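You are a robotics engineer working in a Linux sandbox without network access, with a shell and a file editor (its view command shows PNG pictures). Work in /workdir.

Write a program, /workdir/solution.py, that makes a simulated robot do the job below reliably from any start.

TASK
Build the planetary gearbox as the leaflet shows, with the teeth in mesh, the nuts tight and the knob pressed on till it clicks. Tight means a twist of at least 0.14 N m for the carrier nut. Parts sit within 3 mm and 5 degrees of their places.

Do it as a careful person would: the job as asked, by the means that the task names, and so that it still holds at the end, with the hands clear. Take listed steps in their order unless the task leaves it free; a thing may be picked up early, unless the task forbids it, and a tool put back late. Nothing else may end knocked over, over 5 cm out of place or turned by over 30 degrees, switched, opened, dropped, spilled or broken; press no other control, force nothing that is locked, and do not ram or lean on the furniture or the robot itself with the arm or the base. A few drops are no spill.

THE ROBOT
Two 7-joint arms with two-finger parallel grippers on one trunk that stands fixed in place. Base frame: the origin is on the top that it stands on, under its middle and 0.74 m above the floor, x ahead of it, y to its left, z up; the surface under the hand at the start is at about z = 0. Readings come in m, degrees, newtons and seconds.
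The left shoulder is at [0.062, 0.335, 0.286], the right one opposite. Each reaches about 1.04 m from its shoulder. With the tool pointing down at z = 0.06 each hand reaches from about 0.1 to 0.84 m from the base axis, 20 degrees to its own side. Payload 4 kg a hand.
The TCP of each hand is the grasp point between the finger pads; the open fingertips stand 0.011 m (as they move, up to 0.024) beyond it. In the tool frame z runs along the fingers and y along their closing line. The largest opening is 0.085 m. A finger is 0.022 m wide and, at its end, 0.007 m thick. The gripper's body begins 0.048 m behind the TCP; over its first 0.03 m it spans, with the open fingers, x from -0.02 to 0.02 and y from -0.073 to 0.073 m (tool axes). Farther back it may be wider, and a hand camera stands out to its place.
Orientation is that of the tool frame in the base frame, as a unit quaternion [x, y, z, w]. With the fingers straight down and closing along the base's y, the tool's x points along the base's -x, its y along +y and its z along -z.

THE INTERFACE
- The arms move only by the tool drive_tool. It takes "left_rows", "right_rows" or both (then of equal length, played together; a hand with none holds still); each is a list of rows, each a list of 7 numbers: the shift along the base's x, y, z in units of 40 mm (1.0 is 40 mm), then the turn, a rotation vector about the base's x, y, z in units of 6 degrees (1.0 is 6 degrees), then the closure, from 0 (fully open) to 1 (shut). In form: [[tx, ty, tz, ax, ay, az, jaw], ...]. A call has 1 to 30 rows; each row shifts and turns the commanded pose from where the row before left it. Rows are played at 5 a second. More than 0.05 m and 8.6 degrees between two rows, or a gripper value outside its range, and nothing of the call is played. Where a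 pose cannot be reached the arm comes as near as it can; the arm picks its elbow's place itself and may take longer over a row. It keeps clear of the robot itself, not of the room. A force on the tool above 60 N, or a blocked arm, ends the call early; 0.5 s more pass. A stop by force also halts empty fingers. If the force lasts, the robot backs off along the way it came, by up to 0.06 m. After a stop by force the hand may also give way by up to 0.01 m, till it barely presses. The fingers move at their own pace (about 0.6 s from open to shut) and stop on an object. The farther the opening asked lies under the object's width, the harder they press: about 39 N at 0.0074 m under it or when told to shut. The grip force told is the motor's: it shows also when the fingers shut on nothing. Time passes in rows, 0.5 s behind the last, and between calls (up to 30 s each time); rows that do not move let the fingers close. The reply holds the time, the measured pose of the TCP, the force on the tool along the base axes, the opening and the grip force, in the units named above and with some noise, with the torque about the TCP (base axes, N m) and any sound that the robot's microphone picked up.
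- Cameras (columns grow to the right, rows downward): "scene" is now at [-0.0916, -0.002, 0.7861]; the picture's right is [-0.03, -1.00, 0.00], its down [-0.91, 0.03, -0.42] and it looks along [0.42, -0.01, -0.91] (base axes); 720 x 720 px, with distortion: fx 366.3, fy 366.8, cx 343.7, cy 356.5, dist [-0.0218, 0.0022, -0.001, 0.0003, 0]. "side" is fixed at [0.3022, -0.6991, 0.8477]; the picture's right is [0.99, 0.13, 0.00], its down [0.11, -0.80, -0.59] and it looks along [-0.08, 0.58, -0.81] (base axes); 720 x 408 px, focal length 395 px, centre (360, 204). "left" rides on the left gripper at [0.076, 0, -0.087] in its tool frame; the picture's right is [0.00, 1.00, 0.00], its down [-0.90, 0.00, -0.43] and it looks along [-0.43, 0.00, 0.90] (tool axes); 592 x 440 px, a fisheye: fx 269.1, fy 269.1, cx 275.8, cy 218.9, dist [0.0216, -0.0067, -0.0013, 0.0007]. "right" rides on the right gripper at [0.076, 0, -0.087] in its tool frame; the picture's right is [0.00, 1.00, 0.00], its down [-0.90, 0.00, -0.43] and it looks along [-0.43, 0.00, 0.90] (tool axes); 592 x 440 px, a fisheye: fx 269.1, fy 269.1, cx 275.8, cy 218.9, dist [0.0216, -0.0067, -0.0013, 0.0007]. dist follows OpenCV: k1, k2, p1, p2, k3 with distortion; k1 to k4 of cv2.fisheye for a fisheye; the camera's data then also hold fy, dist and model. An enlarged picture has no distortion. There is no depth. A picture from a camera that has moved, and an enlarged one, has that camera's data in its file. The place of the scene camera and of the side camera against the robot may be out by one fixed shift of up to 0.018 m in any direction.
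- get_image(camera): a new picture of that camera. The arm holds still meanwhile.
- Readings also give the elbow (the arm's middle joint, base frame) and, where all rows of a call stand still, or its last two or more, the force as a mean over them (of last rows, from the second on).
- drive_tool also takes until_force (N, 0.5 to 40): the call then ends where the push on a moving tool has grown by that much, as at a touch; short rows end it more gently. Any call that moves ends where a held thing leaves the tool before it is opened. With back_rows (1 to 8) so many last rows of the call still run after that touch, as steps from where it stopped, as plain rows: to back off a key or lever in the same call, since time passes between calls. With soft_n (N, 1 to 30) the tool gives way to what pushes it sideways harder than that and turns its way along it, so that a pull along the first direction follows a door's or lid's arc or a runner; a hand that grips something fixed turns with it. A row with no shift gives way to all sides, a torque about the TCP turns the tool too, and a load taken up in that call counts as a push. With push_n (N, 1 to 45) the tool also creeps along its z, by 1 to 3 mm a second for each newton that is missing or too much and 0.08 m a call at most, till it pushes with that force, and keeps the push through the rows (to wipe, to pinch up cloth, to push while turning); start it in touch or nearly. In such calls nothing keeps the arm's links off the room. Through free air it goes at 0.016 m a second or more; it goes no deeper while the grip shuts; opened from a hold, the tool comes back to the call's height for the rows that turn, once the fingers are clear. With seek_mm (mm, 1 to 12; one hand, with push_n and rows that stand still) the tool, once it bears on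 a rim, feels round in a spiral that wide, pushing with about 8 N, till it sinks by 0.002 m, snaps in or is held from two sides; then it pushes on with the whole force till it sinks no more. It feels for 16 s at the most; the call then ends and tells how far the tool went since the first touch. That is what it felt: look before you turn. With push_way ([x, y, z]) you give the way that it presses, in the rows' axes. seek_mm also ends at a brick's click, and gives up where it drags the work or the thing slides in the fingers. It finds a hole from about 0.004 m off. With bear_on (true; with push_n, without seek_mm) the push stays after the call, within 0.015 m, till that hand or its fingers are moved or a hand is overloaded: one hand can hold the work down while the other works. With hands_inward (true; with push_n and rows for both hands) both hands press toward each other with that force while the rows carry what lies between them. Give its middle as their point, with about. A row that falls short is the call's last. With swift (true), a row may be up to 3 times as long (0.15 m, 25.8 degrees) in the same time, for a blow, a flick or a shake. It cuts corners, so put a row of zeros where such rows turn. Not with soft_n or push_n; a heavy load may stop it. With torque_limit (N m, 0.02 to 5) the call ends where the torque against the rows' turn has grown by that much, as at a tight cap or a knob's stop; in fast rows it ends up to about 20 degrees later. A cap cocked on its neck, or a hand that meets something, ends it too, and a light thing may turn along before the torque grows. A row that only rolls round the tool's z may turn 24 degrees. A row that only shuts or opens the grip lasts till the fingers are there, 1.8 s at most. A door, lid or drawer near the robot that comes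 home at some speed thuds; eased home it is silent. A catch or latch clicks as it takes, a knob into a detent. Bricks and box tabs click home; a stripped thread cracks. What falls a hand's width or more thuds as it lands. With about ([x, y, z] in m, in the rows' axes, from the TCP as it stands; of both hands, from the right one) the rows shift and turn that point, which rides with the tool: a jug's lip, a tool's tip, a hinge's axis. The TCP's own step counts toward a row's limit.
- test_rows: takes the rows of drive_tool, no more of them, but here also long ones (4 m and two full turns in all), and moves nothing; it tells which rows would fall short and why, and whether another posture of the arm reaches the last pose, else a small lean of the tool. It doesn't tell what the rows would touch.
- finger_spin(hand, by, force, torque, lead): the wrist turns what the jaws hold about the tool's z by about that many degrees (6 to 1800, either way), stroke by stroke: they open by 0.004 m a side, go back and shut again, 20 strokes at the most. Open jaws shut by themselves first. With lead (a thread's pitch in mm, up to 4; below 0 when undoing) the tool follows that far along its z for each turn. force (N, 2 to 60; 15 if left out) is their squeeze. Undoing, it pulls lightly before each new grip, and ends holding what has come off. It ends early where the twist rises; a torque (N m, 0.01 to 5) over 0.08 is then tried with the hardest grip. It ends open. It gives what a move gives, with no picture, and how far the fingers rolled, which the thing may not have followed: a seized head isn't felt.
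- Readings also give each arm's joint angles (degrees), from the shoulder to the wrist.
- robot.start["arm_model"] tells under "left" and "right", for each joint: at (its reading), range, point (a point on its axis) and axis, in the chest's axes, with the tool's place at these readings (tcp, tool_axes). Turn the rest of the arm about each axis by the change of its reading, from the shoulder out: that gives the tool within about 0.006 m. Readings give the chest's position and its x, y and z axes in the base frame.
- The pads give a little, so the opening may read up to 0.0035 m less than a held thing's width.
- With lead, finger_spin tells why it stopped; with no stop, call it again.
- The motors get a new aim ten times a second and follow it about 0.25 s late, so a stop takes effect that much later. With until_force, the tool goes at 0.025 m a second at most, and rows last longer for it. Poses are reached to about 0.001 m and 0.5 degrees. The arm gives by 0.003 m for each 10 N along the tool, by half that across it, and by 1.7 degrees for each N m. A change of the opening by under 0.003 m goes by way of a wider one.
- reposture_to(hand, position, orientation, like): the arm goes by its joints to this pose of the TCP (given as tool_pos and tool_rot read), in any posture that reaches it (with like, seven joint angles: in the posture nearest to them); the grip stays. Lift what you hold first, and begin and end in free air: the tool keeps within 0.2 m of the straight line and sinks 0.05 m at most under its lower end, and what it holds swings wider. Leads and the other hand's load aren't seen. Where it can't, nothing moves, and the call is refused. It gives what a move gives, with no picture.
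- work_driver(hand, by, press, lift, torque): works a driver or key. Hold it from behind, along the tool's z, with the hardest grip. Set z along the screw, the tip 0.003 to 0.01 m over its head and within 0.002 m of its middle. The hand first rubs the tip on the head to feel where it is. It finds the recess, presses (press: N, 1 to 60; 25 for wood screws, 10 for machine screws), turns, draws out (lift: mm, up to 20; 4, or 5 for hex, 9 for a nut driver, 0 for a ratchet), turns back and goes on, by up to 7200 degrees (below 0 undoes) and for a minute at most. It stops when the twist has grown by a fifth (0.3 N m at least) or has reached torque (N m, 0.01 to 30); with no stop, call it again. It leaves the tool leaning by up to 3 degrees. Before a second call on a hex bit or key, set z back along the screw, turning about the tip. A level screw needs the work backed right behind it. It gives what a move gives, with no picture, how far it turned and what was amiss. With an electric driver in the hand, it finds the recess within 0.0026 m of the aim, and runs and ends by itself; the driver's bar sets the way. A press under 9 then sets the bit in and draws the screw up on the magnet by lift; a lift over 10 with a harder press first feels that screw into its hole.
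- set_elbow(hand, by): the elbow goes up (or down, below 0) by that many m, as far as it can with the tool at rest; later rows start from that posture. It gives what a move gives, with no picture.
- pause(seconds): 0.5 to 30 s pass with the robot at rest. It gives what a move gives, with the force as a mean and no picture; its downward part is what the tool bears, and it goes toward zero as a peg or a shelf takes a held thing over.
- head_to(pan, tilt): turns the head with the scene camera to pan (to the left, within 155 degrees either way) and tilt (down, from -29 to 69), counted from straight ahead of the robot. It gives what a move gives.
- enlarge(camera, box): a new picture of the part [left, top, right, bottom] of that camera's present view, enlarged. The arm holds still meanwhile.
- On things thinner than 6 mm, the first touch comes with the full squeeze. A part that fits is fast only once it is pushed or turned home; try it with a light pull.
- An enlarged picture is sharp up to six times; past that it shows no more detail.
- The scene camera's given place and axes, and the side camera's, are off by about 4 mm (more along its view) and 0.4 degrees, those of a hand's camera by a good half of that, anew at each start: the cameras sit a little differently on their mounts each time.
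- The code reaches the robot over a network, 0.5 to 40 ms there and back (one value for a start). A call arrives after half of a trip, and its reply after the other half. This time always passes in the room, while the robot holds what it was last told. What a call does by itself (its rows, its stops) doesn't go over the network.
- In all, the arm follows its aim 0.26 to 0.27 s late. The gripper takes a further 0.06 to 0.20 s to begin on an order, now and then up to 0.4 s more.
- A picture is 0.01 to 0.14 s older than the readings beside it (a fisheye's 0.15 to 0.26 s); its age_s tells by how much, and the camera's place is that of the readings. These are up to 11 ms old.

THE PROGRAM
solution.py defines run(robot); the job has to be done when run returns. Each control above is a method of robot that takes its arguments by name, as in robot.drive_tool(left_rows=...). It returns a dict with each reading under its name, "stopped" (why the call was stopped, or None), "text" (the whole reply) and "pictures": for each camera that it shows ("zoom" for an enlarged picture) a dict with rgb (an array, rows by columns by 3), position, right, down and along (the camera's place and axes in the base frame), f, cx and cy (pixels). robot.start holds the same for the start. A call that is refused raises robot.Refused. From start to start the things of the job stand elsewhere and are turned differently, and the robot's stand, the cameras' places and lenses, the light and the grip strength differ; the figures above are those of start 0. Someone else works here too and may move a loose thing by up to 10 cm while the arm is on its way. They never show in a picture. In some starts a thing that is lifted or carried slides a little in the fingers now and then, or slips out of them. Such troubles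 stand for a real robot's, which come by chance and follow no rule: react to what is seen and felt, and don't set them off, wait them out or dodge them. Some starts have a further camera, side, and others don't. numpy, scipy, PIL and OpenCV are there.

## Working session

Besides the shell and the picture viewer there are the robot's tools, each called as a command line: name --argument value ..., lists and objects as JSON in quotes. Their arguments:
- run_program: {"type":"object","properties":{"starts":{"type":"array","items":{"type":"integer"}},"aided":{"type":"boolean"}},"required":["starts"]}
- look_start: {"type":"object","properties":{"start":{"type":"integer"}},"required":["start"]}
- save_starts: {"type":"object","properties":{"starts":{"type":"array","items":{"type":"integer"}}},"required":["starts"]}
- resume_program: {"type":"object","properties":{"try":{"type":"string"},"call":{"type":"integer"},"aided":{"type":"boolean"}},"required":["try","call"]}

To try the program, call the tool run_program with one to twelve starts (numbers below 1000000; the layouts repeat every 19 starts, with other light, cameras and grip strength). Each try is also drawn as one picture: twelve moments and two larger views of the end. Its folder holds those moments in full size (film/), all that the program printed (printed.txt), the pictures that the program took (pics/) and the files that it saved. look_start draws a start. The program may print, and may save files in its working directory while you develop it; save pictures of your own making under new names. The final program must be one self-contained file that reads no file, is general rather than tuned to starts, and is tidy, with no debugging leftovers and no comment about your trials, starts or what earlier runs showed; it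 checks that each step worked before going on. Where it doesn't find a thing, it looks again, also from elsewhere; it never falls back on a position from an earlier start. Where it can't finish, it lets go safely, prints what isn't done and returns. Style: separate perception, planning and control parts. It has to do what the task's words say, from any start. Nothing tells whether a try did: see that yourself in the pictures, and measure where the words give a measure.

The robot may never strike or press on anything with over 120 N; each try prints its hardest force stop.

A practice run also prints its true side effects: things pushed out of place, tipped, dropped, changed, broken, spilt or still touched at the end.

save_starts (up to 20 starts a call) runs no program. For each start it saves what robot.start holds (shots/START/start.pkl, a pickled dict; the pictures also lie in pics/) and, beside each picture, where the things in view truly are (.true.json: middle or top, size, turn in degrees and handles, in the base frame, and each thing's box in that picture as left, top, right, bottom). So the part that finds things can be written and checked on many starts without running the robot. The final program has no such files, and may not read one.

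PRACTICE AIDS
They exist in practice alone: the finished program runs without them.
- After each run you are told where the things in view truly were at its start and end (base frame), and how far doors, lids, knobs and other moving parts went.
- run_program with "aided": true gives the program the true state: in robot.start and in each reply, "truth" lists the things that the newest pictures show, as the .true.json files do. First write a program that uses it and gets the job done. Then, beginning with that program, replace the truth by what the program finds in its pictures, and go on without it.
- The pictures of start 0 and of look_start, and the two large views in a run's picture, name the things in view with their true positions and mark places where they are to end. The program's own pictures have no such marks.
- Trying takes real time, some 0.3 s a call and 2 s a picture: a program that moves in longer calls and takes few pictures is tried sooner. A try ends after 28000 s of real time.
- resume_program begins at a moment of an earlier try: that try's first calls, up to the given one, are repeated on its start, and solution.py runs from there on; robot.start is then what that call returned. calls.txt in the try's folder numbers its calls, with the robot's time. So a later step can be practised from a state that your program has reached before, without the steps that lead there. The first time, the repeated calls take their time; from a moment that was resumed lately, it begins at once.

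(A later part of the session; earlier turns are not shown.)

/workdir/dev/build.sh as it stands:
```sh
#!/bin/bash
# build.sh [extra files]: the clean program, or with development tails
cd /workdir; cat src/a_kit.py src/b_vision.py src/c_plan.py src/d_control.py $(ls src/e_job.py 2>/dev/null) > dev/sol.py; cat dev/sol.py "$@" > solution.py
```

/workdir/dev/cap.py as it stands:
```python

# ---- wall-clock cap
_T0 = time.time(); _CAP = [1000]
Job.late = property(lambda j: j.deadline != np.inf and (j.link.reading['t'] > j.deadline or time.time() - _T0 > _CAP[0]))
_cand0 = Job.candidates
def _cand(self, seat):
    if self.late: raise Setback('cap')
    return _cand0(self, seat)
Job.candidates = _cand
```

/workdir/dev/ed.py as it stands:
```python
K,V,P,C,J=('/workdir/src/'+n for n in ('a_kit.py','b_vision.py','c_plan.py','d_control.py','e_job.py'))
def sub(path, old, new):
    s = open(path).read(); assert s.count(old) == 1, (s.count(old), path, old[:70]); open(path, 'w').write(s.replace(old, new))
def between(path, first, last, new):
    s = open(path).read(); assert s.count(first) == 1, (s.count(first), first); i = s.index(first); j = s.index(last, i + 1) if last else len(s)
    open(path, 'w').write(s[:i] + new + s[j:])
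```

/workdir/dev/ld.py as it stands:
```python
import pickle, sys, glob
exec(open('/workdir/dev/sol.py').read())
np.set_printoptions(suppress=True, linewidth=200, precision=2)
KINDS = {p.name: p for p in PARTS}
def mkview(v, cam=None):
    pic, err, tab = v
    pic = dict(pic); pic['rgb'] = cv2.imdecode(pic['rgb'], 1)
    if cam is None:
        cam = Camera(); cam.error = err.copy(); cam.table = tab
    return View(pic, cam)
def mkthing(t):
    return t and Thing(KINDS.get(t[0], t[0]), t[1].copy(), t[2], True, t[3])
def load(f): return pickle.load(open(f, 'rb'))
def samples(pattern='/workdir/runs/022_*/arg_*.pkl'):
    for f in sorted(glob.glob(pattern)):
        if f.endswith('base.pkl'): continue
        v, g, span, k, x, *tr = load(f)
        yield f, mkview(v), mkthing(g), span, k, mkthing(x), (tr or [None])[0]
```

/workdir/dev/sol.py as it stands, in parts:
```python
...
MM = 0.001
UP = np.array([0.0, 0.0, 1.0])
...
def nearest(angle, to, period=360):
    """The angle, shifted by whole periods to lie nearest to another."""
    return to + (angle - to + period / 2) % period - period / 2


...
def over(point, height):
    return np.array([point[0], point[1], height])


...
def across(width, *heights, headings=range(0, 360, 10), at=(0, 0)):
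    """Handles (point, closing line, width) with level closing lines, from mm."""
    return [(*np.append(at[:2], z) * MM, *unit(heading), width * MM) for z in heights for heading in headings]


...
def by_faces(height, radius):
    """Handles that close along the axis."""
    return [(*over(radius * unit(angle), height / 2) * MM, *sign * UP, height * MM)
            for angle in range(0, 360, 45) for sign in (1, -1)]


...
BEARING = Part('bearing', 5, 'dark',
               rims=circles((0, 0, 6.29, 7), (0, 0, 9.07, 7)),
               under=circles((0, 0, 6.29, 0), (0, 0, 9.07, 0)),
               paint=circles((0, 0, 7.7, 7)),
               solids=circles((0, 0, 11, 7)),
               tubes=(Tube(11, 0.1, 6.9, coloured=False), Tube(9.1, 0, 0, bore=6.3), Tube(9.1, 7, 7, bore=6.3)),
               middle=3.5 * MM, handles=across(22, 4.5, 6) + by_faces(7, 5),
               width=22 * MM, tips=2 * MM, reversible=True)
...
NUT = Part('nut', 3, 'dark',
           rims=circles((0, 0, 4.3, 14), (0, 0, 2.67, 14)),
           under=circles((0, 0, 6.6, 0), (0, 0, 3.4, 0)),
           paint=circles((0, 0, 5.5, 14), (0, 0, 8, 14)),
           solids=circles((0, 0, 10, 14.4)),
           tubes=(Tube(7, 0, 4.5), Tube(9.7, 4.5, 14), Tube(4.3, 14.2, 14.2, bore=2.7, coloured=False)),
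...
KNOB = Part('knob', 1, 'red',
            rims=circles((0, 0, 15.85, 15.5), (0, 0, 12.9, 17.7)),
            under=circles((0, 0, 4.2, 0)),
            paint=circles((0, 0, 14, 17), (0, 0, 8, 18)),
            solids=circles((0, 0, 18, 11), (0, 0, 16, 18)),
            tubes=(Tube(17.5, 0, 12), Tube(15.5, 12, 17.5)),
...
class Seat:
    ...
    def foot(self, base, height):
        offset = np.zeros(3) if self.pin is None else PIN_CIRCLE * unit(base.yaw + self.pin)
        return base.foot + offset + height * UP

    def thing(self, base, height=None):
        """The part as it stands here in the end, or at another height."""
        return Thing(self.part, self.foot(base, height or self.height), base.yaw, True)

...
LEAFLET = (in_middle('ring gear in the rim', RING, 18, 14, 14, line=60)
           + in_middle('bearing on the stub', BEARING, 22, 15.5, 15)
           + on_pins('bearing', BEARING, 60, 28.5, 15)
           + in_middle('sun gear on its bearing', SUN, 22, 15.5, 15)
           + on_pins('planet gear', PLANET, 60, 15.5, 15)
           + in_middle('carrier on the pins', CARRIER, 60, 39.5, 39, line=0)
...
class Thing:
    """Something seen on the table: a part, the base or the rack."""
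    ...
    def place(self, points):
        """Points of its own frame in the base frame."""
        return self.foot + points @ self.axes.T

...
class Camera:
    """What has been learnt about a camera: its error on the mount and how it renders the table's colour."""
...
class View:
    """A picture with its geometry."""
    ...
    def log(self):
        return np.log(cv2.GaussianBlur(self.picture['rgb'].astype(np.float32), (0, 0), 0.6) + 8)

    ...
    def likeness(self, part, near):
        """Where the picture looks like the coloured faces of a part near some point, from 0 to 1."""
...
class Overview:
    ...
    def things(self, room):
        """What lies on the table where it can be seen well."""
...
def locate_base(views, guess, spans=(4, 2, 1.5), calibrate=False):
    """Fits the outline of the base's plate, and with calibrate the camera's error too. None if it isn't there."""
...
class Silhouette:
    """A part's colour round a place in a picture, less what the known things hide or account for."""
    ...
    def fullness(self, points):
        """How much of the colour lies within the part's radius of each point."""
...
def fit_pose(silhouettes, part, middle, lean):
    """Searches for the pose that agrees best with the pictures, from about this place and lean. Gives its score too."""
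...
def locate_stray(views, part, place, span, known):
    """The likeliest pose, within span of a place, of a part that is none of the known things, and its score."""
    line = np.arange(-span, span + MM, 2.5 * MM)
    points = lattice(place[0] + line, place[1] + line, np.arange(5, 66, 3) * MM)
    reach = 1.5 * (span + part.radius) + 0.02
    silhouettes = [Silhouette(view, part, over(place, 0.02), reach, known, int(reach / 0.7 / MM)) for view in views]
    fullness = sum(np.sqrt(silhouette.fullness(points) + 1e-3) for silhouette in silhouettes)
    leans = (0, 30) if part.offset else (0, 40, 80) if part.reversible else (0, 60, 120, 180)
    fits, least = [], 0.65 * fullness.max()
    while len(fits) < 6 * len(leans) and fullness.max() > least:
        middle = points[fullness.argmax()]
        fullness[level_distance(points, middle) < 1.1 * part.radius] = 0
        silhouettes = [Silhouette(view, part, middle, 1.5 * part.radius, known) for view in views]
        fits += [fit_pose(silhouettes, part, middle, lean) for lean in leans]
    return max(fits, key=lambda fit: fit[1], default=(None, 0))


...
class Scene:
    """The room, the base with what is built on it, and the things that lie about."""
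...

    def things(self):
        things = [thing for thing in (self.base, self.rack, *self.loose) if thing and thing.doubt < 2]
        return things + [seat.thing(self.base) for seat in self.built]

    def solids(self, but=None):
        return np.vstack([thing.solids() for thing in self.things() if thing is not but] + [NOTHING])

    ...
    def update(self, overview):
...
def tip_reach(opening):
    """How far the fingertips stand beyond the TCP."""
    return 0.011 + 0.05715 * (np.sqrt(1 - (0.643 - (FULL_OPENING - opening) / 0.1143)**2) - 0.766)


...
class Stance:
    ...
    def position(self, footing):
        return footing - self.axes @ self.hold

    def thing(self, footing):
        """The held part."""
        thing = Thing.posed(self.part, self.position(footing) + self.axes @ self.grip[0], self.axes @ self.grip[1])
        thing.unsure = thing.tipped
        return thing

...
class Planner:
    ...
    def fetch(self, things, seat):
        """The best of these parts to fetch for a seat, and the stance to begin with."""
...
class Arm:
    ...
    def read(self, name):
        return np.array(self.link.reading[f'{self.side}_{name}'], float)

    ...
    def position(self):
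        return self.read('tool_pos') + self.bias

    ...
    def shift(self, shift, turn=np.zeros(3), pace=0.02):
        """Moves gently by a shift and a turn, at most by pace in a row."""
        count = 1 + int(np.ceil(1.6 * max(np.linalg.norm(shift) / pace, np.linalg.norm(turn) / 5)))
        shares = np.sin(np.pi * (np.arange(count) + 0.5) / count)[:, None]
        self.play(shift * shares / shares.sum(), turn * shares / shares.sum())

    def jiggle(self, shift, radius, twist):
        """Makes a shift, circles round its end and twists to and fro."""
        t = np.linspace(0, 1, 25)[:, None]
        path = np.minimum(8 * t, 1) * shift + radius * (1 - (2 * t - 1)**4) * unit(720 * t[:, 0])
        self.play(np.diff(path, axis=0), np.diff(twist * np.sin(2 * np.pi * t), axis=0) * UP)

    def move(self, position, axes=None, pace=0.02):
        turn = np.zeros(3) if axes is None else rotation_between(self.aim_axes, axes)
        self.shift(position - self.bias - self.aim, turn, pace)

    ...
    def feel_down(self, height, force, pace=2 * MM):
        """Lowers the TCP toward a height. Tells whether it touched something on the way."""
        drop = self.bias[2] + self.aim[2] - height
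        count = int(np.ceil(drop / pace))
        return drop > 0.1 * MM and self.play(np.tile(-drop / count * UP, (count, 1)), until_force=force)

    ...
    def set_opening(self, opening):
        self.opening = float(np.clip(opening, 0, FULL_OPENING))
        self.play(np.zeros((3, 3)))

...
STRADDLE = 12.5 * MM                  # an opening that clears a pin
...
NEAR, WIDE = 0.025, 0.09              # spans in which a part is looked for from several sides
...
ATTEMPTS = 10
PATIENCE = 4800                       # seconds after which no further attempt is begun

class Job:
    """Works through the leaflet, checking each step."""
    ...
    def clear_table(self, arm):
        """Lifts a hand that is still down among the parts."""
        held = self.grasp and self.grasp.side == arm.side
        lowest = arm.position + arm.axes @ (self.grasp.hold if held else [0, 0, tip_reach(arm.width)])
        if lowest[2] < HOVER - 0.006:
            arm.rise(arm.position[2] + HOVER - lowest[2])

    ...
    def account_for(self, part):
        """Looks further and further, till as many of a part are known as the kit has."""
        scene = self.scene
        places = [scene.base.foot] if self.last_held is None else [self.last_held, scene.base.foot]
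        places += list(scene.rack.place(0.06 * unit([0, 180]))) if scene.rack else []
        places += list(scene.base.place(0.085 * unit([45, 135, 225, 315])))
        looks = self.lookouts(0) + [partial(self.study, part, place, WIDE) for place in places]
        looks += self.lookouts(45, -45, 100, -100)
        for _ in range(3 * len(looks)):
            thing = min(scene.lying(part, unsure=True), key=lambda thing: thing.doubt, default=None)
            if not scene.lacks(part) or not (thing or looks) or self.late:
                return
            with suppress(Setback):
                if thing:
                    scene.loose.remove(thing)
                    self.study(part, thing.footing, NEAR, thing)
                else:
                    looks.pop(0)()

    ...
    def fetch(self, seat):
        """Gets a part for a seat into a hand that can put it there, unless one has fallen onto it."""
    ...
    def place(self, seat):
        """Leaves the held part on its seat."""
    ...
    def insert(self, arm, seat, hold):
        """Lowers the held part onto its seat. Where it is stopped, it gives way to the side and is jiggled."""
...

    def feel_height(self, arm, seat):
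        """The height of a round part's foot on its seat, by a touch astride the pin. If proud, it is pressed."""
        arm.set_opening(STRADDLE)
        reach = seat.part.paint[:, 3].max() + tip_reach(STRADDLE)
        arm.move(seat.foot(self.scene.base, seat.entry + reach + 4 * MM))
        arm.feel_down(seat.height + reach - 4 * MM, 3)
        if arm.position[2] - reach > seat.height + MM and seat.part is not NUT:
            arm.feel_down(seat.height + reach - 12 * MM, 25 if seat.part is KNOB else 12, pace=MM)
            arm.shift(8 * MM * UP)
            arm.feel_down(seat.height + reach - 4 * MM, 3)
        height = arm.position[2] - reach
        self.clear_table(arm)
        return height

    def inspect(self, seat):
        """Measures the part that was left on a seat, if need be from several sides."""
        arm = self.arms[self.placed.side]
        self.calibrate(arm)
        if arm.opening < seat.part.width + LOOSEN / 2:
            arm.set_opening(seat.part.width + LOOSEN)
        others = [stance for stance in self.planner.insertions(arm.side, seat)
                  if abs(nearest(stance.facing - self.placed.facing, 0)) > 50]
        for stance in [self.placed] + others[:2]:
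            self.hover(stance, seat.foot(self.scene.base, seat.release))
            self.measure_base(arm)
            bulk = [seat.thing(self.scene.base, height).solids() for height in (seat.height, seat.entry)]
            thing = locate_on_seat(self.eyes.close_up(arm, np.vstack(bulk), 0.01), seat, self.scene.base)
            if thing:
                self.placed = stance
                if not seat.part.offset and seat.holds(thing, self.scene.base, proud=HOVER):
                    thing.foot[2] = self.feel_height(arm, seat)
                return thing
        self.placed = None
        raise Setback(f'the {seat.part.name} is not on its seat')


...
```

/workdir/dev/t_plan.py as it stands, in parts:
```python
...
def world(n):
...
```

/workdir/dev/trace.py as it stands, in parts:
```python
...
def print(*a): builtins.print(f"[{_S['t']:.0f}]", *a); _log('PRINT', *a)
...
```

View /workdir/pics/s.png

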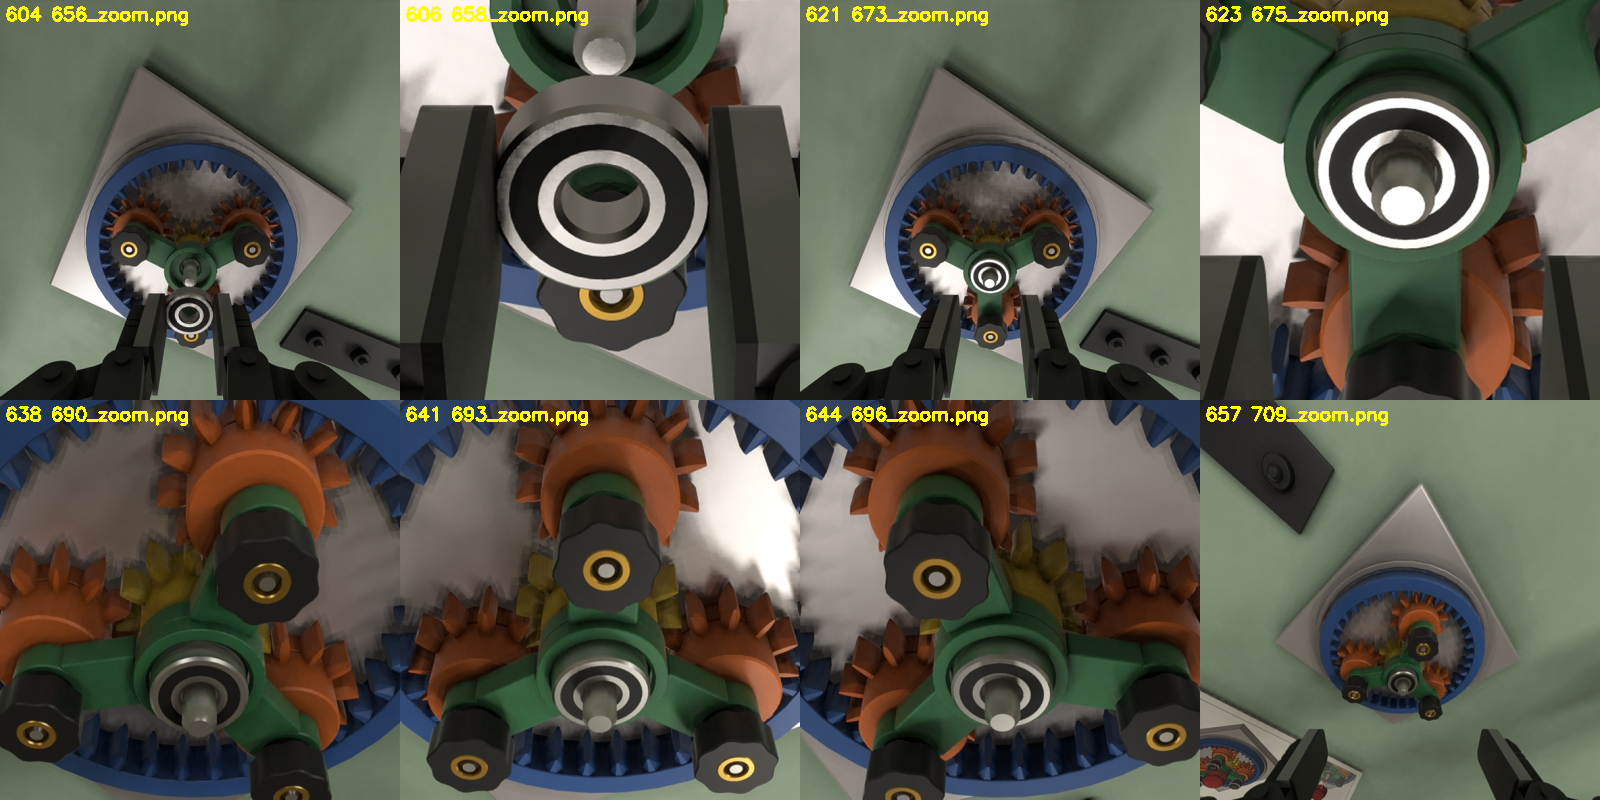

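```bash
cd /workdir; grep -l 'bearing in the carrier does not sit' runs/*/printed.txt; grep -l 'DONE bearing in the carrier' runs/*/log.txt | wc -l; grep -h 'does not sit right\|does not go onto\|not on its seat\|not all the way\|come tight\|could not turn' runs/02[3568]_*/printed.txt runs/03*/printed.txt | sed 's/^\[[0-9]*\] //; s/on pin [123]/on pin/' | sort | uniq -c
cat > solution.py <<'E'
import numpy as np
def run(robot):
    r = dict(robot.start); print([k for k in r])
    r.update(robot.pause(seconds=0.5))
    side = min(('left', 'right'), key=lambda s: r[s + '_tool_pos'][2]); jaw = 1 - 12.5 / 85
    def go(rows, **k):
        x = robot.drive_tool(**{side + '_rows': [[a / 40, b / 40, c / 40, 0, 0, t / 6, jaw] for a, b, c, t in rows]}, **k); r.update(x)
        print(len(rows), k, np.round(np.array(r[side + '_tool_pos']) * 1000, 1), r[side + '_contact_force'], r[side + '_ft_torque'], (x['stopped'] or '')[:30]); return x
    def look():
        x = robot.enlarge(camera=side, box=[200, 100, 360, 260]); t = x.get('truth'); t = t['things'] if isinstance(t, dict) else t
        for a in t or []:
            if ('bearing' in a['name'] or 'sun' in a['name'] or 'planet carrier' in a['name']) and a['centre'][2] > .03: print('  ', a['name'], a['centre'], a['tilt'], a['foot_top_z'])
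    look(); z0 = r[side + '_tool_pos'][2]
    for f in (3, 12, 20, 30, 40):
        go([(0, 0, -2, 0)] * 24, until_force=3)
        if f > 3:
            go([(0, 0, -1, 0)] * 20, until_force=f); go([(0, 0, 2, 0)] * 6); go([(0, 0, -1, 0)] * 20, until_force=3)
        go([(0, 0, (z0 - r[side + '_tool_pos'][2]) * 200, 0)] * 5); robot.pause(seconds=.5); look()
E
```

```text
runs/034_start201/printed.txt
20
      1 Giving up: the fingers could not turn: the grip shut on nothing. Not done: nut on pin, nut on pin 3, bearing in the carrier, knob on the shaft
      1 Trying again: the bearing in the carrier does not sit right
      1 Trying again: the bearing is not on its seat
      7 Trying again: the bearing on pin does not sit right
      4 Trying again: the fingers could not turn: the grip shut on nothing
      1 Trying again: the nut does not go onto its seat
      3 Trying again: the nut on pin does not come tight
      7 Trying again: the planet gear on pin does not sit right
      1 Trying again: the ring gear in the rim does not sit right
```

resume_program --try "034_start201" --call 630 --aided true

```text
start 201: the program ran to its end; ended at 1668 s after 34 calls; force stops 0; side effects: none; picture: runs/035_start201/film.png
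truly, at the start (base frame, m): gearbox base middle [0.32, 0.205, 0.03], turned 5.0 degrees; ring gear middle [0.228, 0.447, 0.008], turned -151.0 degrees; ball bearing middle [0.306, 0.08, 0.016], turned -79.0 degrees; ball bearing middle [0.314, 0.037, 0.016], turned -79.0 degrees; ball bearing middle [0.322, -0.006, 0.016], turned -79.0 degrees; ball bearing middle [0.33, -0.05, 0.016], turned -79.0 degrees; ball bearing middle [0.339, -0.093, 0.016], turned -79.0 degrees; sun gear middle [0.136, 0.226, 0.024], turned -90.0 degrees; planet gear middle [0.369, 0.378, 0.011], turned -66.0 degrees; planet gear middle [0.519, 0.503, 0.011], turned -105.0 degrees; planet gear middle [0.459, 0.287, 0.011], turned -50.0 degrees; planet carrier middle [0.461, 0.092, 0.006], turned 93.0 degrees; carrier nut middle [0.068, 0.105, 0.007], turned 1.0 degrees; carrier nut middle [0.398, -0.086, 0.007], turned -64.0 degrees; carrier nut middle [0.221, -0.136, 0.007], turned 130.0 degrees; drive knob middle [0.414, -0.011, 0.009], turned 65.0 degrees
truly, at the end (base frame, m): gearbox base middle [0.318, 0.207, 0.03], turned 4.0 degrees; ring gear middle [0.318, 0.206, 0.022], turned -105.0 degrees; ball bearing middle [0.351, 0.192, 0.019], turned -70.0 degrees; ball bearing middle [0.316, 0.243, 0.019], turned -115.0 degrees; ball bearing middle [0.318, 0.207, 0.047], turned -94.0 degrees; ball bearing middle [0.288, 0.188, 0.019], turned 24.0 degrees; ball bearing middle [0.318, 0.207, 0.019], turned -37.0 degrees; sun gear middle [0.318, 0.207, 0.039], turned -44.0 degrees; planet gear middle [0.351, 0.192, 0.026], turned -106.0 degrees; planet gear middle [0.317, 0.243, 0.026], turned 149.0 degrees; planet gear middle [0.288, 0.188, 0.026], turned 1.0 degrees; planet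 carrier middle [0.311, 0.203, 0.043], turned 124.0 degrees; carrier nut middle [0.35, 0.191, 0.053], turned 22.0 degrees; carrier nut middle [0.288, 0.187, 0.053], turned -3.0 degrees; carrier nut middle [0.316, 0.243, 0.053], turned 100.0 degrees; drive knob middle [0.414, -0.011, 0.009], turned 65.0 degrees
.311, 0.203, 0.043] 0 [0.038, 0.049]
24 {'until_force': 3} [317.9 206.8  75.1] [0.4, -0.7, 1.6] [0.0, 0.03, 0.03] stopped in row 18 (right hand)
20 {'until_force': 12} [317.7 207.3  75. ] [-0.3, -0.5, 1.4] [-0.02, 0.02, -0.03] stopped in row 9 (right hand):
6 {} [318.2 206.1  88. ] [-0.3, 0.1, -0.6] [0.0, 0.0, 0.0] 
20 {'until_force': 3} [317.5 207.9  75.2] [-0.1, 0.3, 1.0] [-0.04, 0.0, 0.01] stopped in row 14 (right hand)
5 {} [317.8 207.8 106.7] [-0.2, -0.5, -0.8] [0.01, 0.0, -0.01] 
   ball bearing [0.318, 0.207, 0.047] 0 [0.044, 0.051]
   sun gear [0.318, 0.207, 0.039] 1 [0.015, 0.064]
   planet carrier [0.311, 0.203, 0.043] 0 [0.038, 0.049]
24 {'until_force': 3} [318.  207.8  75.2] [0.7, -0.1, 1.5] [-0.02, 0.02, 0.02] stopped in row 18 (right hand)
20 {'until_force': 20} [317.8 208.   75.2] [-0.3, -0.8, 2.1] [-0.04, 0.02, 0.02] stopped in row 13 (right hand)
6 {} [317.8 208.   86.8] [0.1, -0.7, -0.2] [-0.03, -0.04, 0.02] 
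20 {'until_force': 3} [318.  207.4  75.1] [-0.1, 0.9, -0.3] [-0.03, -0.02, 0.01] stopped in row 15 (right hand)
5 {} [318.1 208.  106.8] [0.9, -0.2, -0.2] [-0.01, 0.0, 0.02] 
   ball bearing [0.318, 0.207, 0.047] 0 [0.044, 0.051]
   sun gear [0.318, 0.207, 0.039] 1 [0.015, 0.064]
   planet carrier [0.311, 0.203, 0.043] 0 [0.038, 0.049]
24 {'until_force': 3} [317.2 207.2  75.2] [-0.2, 0.7, 0.2] [0.03, -0.01, -0.02] stopped in row 19 (right hand)
20 {'until_force': 30} [317.6 208.1  75.1] [-0.5, -1.1, 1.3] [-0.01, 0.02, -0.02] stopped in row 18 (right hand)
6 {} [317.5 207.7  88. ] [-0.4, -0.1, -0.4] [0.03, -0.01, 0.01] 
20 {'until_force': 3} [318.2 208.2  75.2] [0.6, -0.2, 0.6] [-0.02, -0.02, 0.0] stopped in row 16 (right hand)
5 {} [316.8 207.1 106.3] [-0.2, -0.1, 0.6] [0.03, -0.03, -0.02] 
   ball bearing [0.318, 0.207, 0.047] 0 [0.044, 0.051]
   sun gear [0.318, 0.207, 0.039] 1 [0.015, 0.064]
   planet carrier [0.311, 0.203, 0.043] 0 [0.038, 0.049]
24 {'until_force': 3} [317.7 207.9  75.1] [0.5, 0.0, 1.1] [-0.01, 0.0, 0.03] stopped in row 18 (right hand)
20 {'until_force': 40} [317.4 208.   74.9] [-5.8, -11.4, 32.9] [-0.52, 0.01, -0.03] 
6 {} [317.7 207.7  75. ] [-2.5, -5.4, 15.0] [-0.2, -0.03, -0.11] 
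20 {'until_force': 3} [317.6 207.5  75.1] [-0.9, 0.2, 1.2] [0.01, 0.0, -0.03] stopped in row 4 (right hand):
5 {} [317.5 208.9 107.1] [0.3, 0.5, 0.4] [-0.01, -0.02, 0.01] 
   ball bearing [0.318, 0.207, 0.047] 0 [0.044, 0.051]
   sun gear [0.318, 0.207, 0.039] 1 [0.015, 0.064]
   planet carrier [0.311, 0.203, 0.043] 0 [0.038, 0.049]
```

```bash
cd /workdir; dev/build.sh; cmp solution.py runs/034_start200/solution.py && echo "clean final restored"; cat runs/035_start201/printed.txt | head -24 | cut -c1-400; sed -n '606,670p' runs/035_start201/calls.txt | tr '\n' ';'
```

```text
clean final restored
['stopped', 'text', 't', 'left_tool_pos', 'left_tool_rot', 'left_contact_force', 'left_ft_torque', 'left_grip_width', 'left_finger_force', 'left_joint angles', 'left_elbow', 'right_tool_pos', 'right_tool_rot', 'right_contact_force', 'right_ft_torque', 'right_grip_width', 'right_finger_force', 'right_joint angles', 'right_elbow', "right joints allow a turn about the tool's z of", 'chest position', 
   ball bearing [0.318, 0.207, 0.047] 0 [0.044, 0.051]
   sun gear [0.318, 0.207, 0.039] 1 [0.015, 0.064]
   planet carrier [0.311, 0.203, 0.043] 0 [0.038, 0.049]
24 {'until_force': 3} [317.9 208.1  75.2] [0.3, -0.7, 1.6] [-0.02, 0.0, 0.0] stopped in row 18 (right hand)
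5 {} [317.3 207.6 106.1] [-0.5, 0.1, -0.9] [0.0, -0.02, 0.0] 
   ball bearing [0.318, 0.207, 0.047] 0 [0.044, 0.051]
   sun gear [0.318, 0.207, 0.039] 1 [0.015, 0.064]
   planet carrier [0.311, 0.203, 0.043] 0 [0.038, 0.049]
24 {'until_force': 3} [317.9 206.8  75.1] [0.4, -0.7, 1.6] [0.0, 0.03, 0.03] stopped in row 18 (right hand)
20 {'until_force': 12} [317.7 207.3  75. ] [-0.3, -0.5, 1.4] [-0.02, 0.02, -0.03] stopped in row 9 (right hand):
6 {} [318.2 206.1  88. ] [-0.3, 0.1, -0.6] [0.0, 0.0, 0.0] 
20 {'until_force': 3} [317.5 207.9  75.2] [-0.1, 0.3, 1.0] [-0.04, 0.0, 0.01] stopped in row 14 (right hand)
5 {} [317.8 207.8 106.7] [-0.2, -0.5, -0.8] [0.01, 0.0, -0.01] 
   ball bearing [0.318, 0.207, 0.047] 0 [0.044, 0.051]
   sun gear [0.318, 0.207, 0.039] 1 [0.015, 0.064]
   planet carrier [0.311, 0.203, 0.043] 0 [0.038, 0.049]
24 {'until_force': 3} [318.  207.8  75.2] [0.7, -0.1, 1.5] [-0.02, 0.02, 0.02] stopped in row 18 (right hand)
20 {'until_force': 20} [317.8 208.   75.2] [-0.3, -0.8, 2.1] [-0.04, 0.02, 0.02] stopped in row 13 (right hand)
6 {} [317.8 208.   86.8] [0.1, -0.7, -0.2] [-0.03, -0.04, 0.02] 
20 {'until_force': 3} [318.  207.4  75.1] [-0.1, 0.9, -0.3] [-0.03, -0.02, 0.01] stopped in row 15 (right hand)
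5 {} [318.1 208.  106.8] [0.9, -0.2, -0.2] [-0.01, 0.0, 0.02] 
   ball bearing [0.318, 0.207, 0.047] 0 [0.044, 0.051]
   sun gear [0.318, 0.207, 0.039] 1 [0.015, 0.064]
606 1558.9 s enlarge;607 1560.2 s drive_tool;608 1562.7 s drive_tool;609 1563.7 s drive_tool;610 1565.0 s drive_tool;611 1570.4 s drive_tool;612 1571.9 s drive_tool;613 1572.8 s drive_tool;614 1574.2 s drive_tool;615 1579.5 s drive_tool;616 1580.7 s drive_tool;617 1582.3 s drive_tool;618 1584.0 s drive_tool;619 1584.8 s reposture_to;620 1585.9 s pause;621 1585.9 s enlarge;622 1587.0 s pause;623 1587.0 s enlarge;624 1588.6 s drive_tool;625 1589.6 s drive_tool;626 1592.9 s drive_tool;627 1595.8 s drive_tool;628 1596.8 s drive_tool;629 1598.6 s drive_tool;630 1600.2 s drive_tool;631 1601.2 s pause;632 1601.2 s enlarge;633 1605.3 s drive_tool;634 1606.8 s drive_tool;635 1607.9 s pause;636 1607.9 s enlarge;637 1612.1 s drive_tool;638 1614.3 s drive_tool;639 1616.1 s drive_tool;640 1619.4 s drive_tool;641 1621.0 s drive_tool;642 1622.0 s pause;643 1622.0 s enlarge;644 1626.2 s drive_tool;645 1629.5 s drive_tool;646 1631.2 s drive_tool;647 1634.8 s drive_tool;648 1636.3 s drive_tool;649 1637.4 s pause;650 1637.4 s enlarge;651 1641.7 s drive_tool;652 1645.9 s drive_tool;653 1647.6 s drive_tool;654 1651.5 s drive_tool;655 1653.0 s drive_tool;656 1654.0 s pause;657 1654.1 s enlarge;658 1658.3 s drive_tool;659 1662.8 s drive_tool;660 1664.6 s drive_tool;661 1665.9 s drive_tool;662 1667.4 s drive_tool;663 1668.5 s pause;664 1668.5 s enlarge;
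```

```bash
cd /workdir; cat runs/034_start201/pics/690_zoom.json | cut -c1-500; cat > /tmp/s201.py <<'E'
import json, sys; sys.path.insert(0, '/workdir/dev')
from ld import *
def pic(n):
    f = f'/workdir/runs/034_start201/pics/{n}_zoom'; d = json.load(open(f + '.json')); d['rgb'] = cv2.imread(f + '.png')[..., ::-1].copy(); return d
cam = Camera(); v = View(pic(709), cam); cam.table = np.median(v.log[20:60, -120:-20].reshape(-1, 3), 0)
base = Thing('base', np.array([.3175, .208, 0]), 4.0, True)
wide = [View(pic(n), cam) for n in (709, 712, 715)]
base = locate_base(wide, base, (8, 4, 2, 1.5), calibrate=True); print(base.foot, base.yaw, cam.error * 1000)
base.yaw = nearest(base.yaw, -26, 90) if False else min((base.yaw + 90 * k for k in range(4)), key=lambda y: abs(nearest(y, -26, 120) + 26))
sc = Scene(); sc.base = base; sc.built = LEAFLET[:14]
views = [View(pic(n), cam) for n in (690, 693, 696)]
x, s = locate_stray(views, BEARING, over(base.foot, .0475), NEAR, sc.things())
print(s, x and (x.foot, np.degrees(np.arccos(x.lean[2, 2]))))
if x and s > .6:
    from t_plan import world
    w, arms, pl = world(11); w.base, w.built, w.loose = base, sc.built, [x]
    t, g = pl.fetch([x], LEAFLET[14]); print(g.side, g.rough, g.drag, g.tilt, g.cost, g.position(x.footing))
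E
cd dev; timeout 200 python /tmp/s201.py
cd ..; python - <<'E'
exec(open('/workdir/dev/ed.py').read())
sub(V, """    silhouettes = [Silhouette(view, part, over(place, 0.02), reach, known, int(reach / 0.7 / MM)) for view in views]
""", """    middle = over(place, max(place[2], 0.02))
    silhouettes = [Silhouette(view, part, middle, reach, known, int(reach / 0.7 / MM)) for view in views]
""")
sub(J, """else [self.last_held, scene.base.foot]""", """else [over(self.last_held, 0), scene.base.foot]""")
E
dev/build.sh; cd dev; timeout 200 python /tmp/s201.py; cp ../runs/034_start200/solution.py ../solution.py
```

```text
{"position": [0.2537, 0.1194, 0.1718], "right": [-0.8152, 0.5793, 0.0001], "down": [0.406, 0.5713, 0.7132], "along": [0.4131, 0.5814, -0.7009], "f": 1087.9, "cx": 283.7, "cy": 484.0, "age_s": 0.156}
[0.32 0.21 0.  ] 4.113268276519208 [-0.99 -1.52 -2.27 -0.51 -2.24 -1.26]
0.44278633795725736 (array([0.3 , 0.19, 0.01]), np.float64(76.19151150100353))
[0.32 0.21 0.  ] 4.113268276519208 [-0.99 -1.52 -2.27 -0.51 -2.24 -1.26]
0.4974491252393859 (array([0.28, 0.17, 0.01]), np.float64(37.137981532958754))
```

```bash
cd /workdir; cat >> /tmp/s201.py <<'E'
np.set_printoptions(precision=4)
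mid = over(base.foot, .051); known = sc.things(); ims = []
for v in views:
    sil = Silhouette(v, BEARING, over(base.foot, .0475), .074, known, 105)
    print('full', sil.fullness(mid[None]), end=' ')
    a = cv2.resize(v.picture['rgb'][..., ::-1], (400, 400)); b = cv2.resize((v.likeness(BEARING, mid) * 255).astype(np.uint8), (400, 400))
    c = cv2.resize((sil.colour * 200 + sil.weight * 55).reshape(105, 105).astype(np.uint8), (400, 400))
    ims.append(np.hstack([a, np.dstack([b] * 3), np.dstack([c] * 3)]))
cv2.imwrite('/workdir/pics/s.png', np.vstack(ims))
sils = [Silhouette(v, BEARING, mid, .0165, known) for v in views]
for lean in (0, 40):
    x, s = fit_pose(sils, BEARING, mid, lean); print(s, x.foot, np.degrees(np.arccos(x.lean[2, 2])))
E
cd dev; timeout 200 python /tmp/s201.py
```

```text
[0.32 0.21 0.  ] 4.113268276519208 [-0.99 -1.52 -2.27 -0.51 -2.24 -1.26]
0.4974491252393859 (array([0.28, 0.17, 0.01]), np.float64(37.137981532958754))
full [0.0018] full [0.] full [0.0002] 0.35679894250742783 [0.3134 0.205  0.0509] 61.396042828733215
0.34313818914750993 [0.3174 0.1958 0.0476] 63.91322515074697
```

View /workdir/pics/s.png

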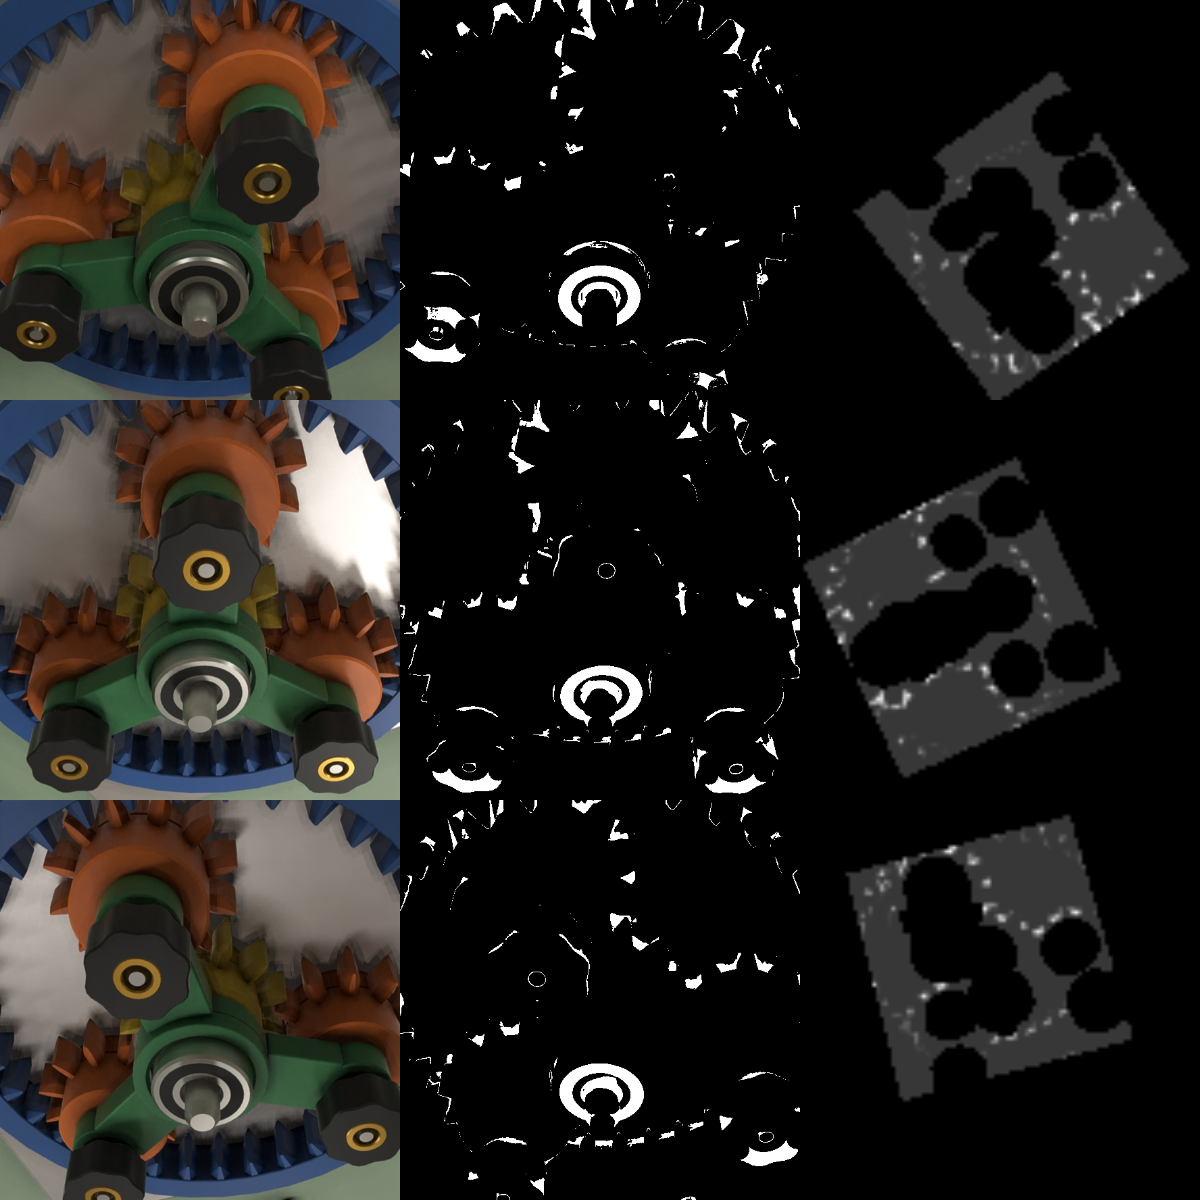

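```bash
cd /workdir; python - <<'E'
exec(open('/workdir/dev/ed.py').read())
sub(V, """    def things(self):
        things = [thing for thing in (self.base, self.rack, *self.loose) if thing and thing.doubt < 2]
        return things + [seat.thing(self.base) for seat in self.built]
""", """    def things(self):
        \"\"\"All that is known, but for the bearings that a gear covers.\"\"\"
        things = [thing for thing in (self.base, self.rack, *self.loose) if thing and thing.doubt < 2]
        outermost = {(seat.pin, seat.height): seat for seat in self.built}
        return things + [seat.thing(self.base) for seat in outermost.values()]
""")
E
dev/build.sh; cp runs/034_start200/solution.py solution.py; cd dev; timeout 300 python /tmp/s201.py
```

```text
[0.32 0.21 0.  ] 4.113268276519208 [-0.99 -1.52 -2.27 -0.51 -2.24 -1.26]
0.4743327728941155 (array([0.3 , 0.19, 0.01]), np.float64(79.15773330808555))
full [0.0018] full [0.] full [0.0002] 0.36093234891965575 [0.312  0.2044 0.0505] 66.9242848077281
0.35438571110332906 [0.3111 0.2033 0.0504] 66.74384977964046
```

```bash
cd /workdir; sed -i 's/LEAFLET\[:14\]/LEAFLET[:13]/; s/LEAFLET\[14\]/LEAFLET[13]/' /tmp/s201.py; cd dev; echo NEW; timeout 250 python /tmp/s201.py; cp sol.py /tmp/sol_new.py; cp ../runs/034_start200/solution.py sol.py; echo OLD; timeout 250 python /tmp/s201.py; cp /tmp/sol_new.py sol.py
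```

```text
NEW
[0.32 0.21 0.  ] 4.113268276519208 [-0.99 -1.52 -2.27 -0.51 -2.24 -1.26]
0.8785527978077803 (array([0.32, 0.21, 0.05]), np.float64(0.0))
OLD
[0.32 0.21 0.  ] 4.113268276519208 [-0.99 -1.52 -2.27 -0.51 -2.24 -1.26]
0.44278633795725736 (array([0.3 , 0.19, 0.01]), np.float64(76.19151150100353))
full [0.3151] full [0.3166] full [0.3208] 0.8372302581019616 [0.3171 0.2083 0.0466] 0.0
0.8348519778462095 [0.3173 0.2084 0.0467] 0.0Traceback (most recent call last):
  File "/tmp/s201.py", line 17, in <module>
    t, g = pl.fetch([x], LEAFLET[13]); print(g.side, g.rough, g.drag, g.tilt, g.cost, g.position(x.footing))
           ~~~~~~~~^^^^^^^^^^^^^^^^^^
  File "/workdir/dev/sol.py", line 1557, in fetch
    raise Setback(f'neither hand can get at the {seat.part.name}')
sol.Setback: neither hand can get at the bearing
```

```bash
cd /workdir; python - <<'E'
exec(open('/workdir/dev/ed.py').read())
sub(K, "handles=across(22, 4.5, 6) + by_faces(7, 5)", "handles=across(22, 4.5, 6, 7) + by_faces(7, 5)")
sub(J, "PATIENCE = 4800 ", "PATIENCE = 3900 ")
between(J, "    def feel_height(self, arm, seat):", "    def inspect(self, seat):", '''    def feel_height(self, arm, seat):
        """The height of a round part's foot on its seat, by a touch astride the pin.

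        One that stands proud is pressed, and if need be rocked under the fingertips.
        """
        arm.set_opening(STRADDLE)
        reach = seat.part.paint[:, 3].max() + tip_reach(STRADDLE)
        home = seat.height + reach
        arm.move(seat.foot(self.scene.base, seat.entry + reach + 4 * MM))
        arm.feel_down(home - 4 * MM, 3)
        for preload in (0, 6 * MM, 10 * MM):
            if arm.position[2] <= home + MM or seat.part is NUT:
                break
            if preload:
                arm.shift(-preload * UP, pace=2 * MM)
                arm.jiggle(np.zeros(3), 0.8 * MM, 10)
            else:
                arm.feel_down(home - 12 * MM, 25 if seat.part is KNOB else 12, pace=MM)
            arm.shift((preload + 8 * MM) * UP)
            arm.feel_down(home - 4 * MM, 3)
        height = arm.position[2] - reach
        self.clear_table(arm)
        return height

''')
E
dev/build.sh; diff runs/034_start200/solution.py dev/sol.py; (cd dev; timeout 250 python /tmp/s201.py | head -3)
cat > /tmp/tail.py <<'E'

LEAFLET = LEAFLET[:3]; _CAP[0] = 420
_fh0 = Job.feel_height
def _fh(self, arm, seat):
    _fh0(self, arm, replace(seat, height=seat.height - 3 * MM)); return _fh0(self, arm, seat)
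Job.feel_height = _fh
E
dev/build.sh dev/trace.py dev/cap.py /tmp/tail.py
```

```text
188c188
<                middle=3.5 * MM, handles=across(22, 4.5, 6) + by_faces(7, 5),
---
>                middle=3.5 * MM, handles=across(22, 4.5, 6, 7) + by_faces(7, 5),
962c962,963
<     silhouettes = [Silhouette(view, part, over(place, 0.02), reach, known, int(reach / 0.7 / MM)) for view in views]
---
>     middle = over(place, max(place[2], 0.02))
>     silhouettes = [Silhouette(view, part, middle, reach, known, int(reach / 0.7 / MM)) for view in views]
999a1001
>         """All that is known, but for the bearings that a gear covers."""
1001c1003,1004
<         return things + [seat.thing(self.base) for seat in self.built]
---
>         outermost = {(seat.pin, seat.height): seat for seat in self.built}
>         return things + [seat.thing(self.base) for seat in outermost.values()]
1823c1826
< PATIENCE = 4800                       # seconds after which no further attempt is begun
---
> PATIENCE = 3900                       # seconds after which no further attempt is begun
1961c1964
<         places = [scene.base.foot] if self.last_held is None else [self.last_held, scene.base.foot]
---
>         places = [scene.base.foot] if self.last_held is None else [over(self.last_held, 0), scene.base.foot]
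2256c2259,2262
<         """The height of a round part's foot on its seat, by a touch astride the pin. If proud, it is pressed."""
---
>         """The height of a round part's foot on its seat, by a touch astride the pin.
> 
>         One that stands proud is pressed, and if need be rocked under the fingertips.
>         """
2258a2265
>         home = seat.height + reach
2260,2264c2267,2277
<         arm.feel_down(seat.height + reach - 4 * MM, 3)
<         if arm.position[2] - reach > seat.height + MM and seat.part is not NUT:
<             arm.feel_down(seat.height + reach - 12 * MM, 25 if seat.part is KNOB else 12, pace=MM)
<             arm.shift(8 * MM * UP)
<             arm.feel_down(seat.height + reach - 4 * MM, 3)
---
>         arm.feel_down(home - 4 * MM, 3)
>         for preload in (0, 6 * MM, 10 * MM):
>             if arm.position[2] <= home + MM or seat.part is NUT:
>                 break
>             if preload:
>                 arm.shift(-preload * UP, pace=2 * MM)
>                 arm.jiggle(np.zeros(3), 0.8 * MM, 10)
>             else:
>                 arm.feel_down(home - 12 * MM, 25 if seat.part is KNOB else 12, pace=MM)
>             arm.shift((preload + 8 * MM) * UP)
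>             arm.feel_down(home - 4 * MM, 3)
[0.32 0.21 0.  ] 4.113268276519208 [-0.99 -1.52 -2.27 -0.51 -2.24 -1.26]
0.8785527978077803 (array([0.32, 0.21, 0.05]), np.float64(0.0))
right True None 0.0 9.611402391981757 [0.32 0.21 0.08]
```

```bash
cd /workdir; ls runs | tail -5; cat dev/build.sh; diff <(cat src_034/*.py) <(cat src/*.py); cat /tmp/tail.py
```

```text
034_start208
034_start209
034_start210
034_start211
035_start201
#!/bin/bash
# build.sh [extra files]: the clean program, or with development tails
cd /workdir; cat src/a_kit.py src/b_vision.py src/c_plan.py src/d_control.py $(ls src/e_job.py 2>/dev/null) > dev/sol.py; cat dev/sol.py "$@" > solution.py
188c188
<                middle=3.5 * MM, handles=across(22, 4.5, 6) + by_faces(7, 5),
---
>                middle=3.5 * MM, handles=across(22, 4.5, 6, 7) + by_faces(7, 5),
962c962,963
<     silhouettes = [Silhouette(view, part, over(place, 0.02), reach, known, int(reach / 0.7 / MM)) for view in views]
---
>     middle = over(place, max(place[2], 0.02))
>     silhouettes = [Silhouette(view, part, middle, reach, known, int(reach / 0.7 / MM)) for view in views]
999a1001
>         """All that is known, but for the bearings that a gear covers."""
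1001c1003,1004
<         return things + [seat.thing(self.base) for seat in self.built]
---
>         outermost = {(seat.pin, seat.height): seat for seat in self.built}
>         return things + [seat.thing(self.base) for seat in outermost.values()]
1823c1826
< PATIENCE = 4800                       # seconds after which no further attempt is begun
---
> PATIENCE = 3900                       # seconds after which no further attempt is begun
1961c1964
<         places = [scene.base.foot] if self.last_held is None else [self.last_held, scene.base.foot]
---
>         places = [scene.base.foot] if self.last_held is None else [over(self.last_held, 0), scene.base.foot]
2256c2259,2262
<         """The height of a round part's foot on its seat, by a touch astride the pin. If proud, it is pressed."""
---
>         """The height of a round part's foot on its seat, by a touch astride the pin.
> 
>         One that stands proud is pressed, and if need be rocked under the fingertips.
>         """
2258a2265
>         home = seat.height + reach
2260,2264c2267,2277
<         arm.feel_down(seat.height + reach - 4 * MM, 3)
<         if arm.position[2] - reach > seat.height + MM and seat.part is not NUT:
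<             arm.feel_down(seat.height + reach - 12 * MM, 25 if seat.part is KNOB else 12, pace=MM)
<             arm.shift(8 * MM * UP)
<             arm.feel_down(seat.height + reach - 4 * MM, 3)
---
>         arm.feel_down(home - 4 * MM, 3)
>         for preload in (0, 6 * MM, 10 * MM):
>             if arm.position[2] <= home + MM or seat.part is NUT:
>                 break
>             if preload:
>                 arm.shift(-preload * UP, pace=2 * MM)
>                 arm.jiggle(np.zeros(3), 0.8 * MM, 10)
>             else:
>                 arm.feel_down(home - 12 * MM, 25 if seat.part is KNOB else 12, pace=MM)
>             arm.shift((preload + 8 * MM) * UP)
>             arm.feel_down(home - 4 * MM, 3)

LEAFLET = LEAFLET[:3]; _CAP[0] = 420
_fh0 = Job.feel_height
def _fh(self, arm, seat):
    _fh0(self, arm, replace(seat, height=seat.height - 3 * MM)); return _fh0(self, arm, seat)
Job.feel_height = _fh
```

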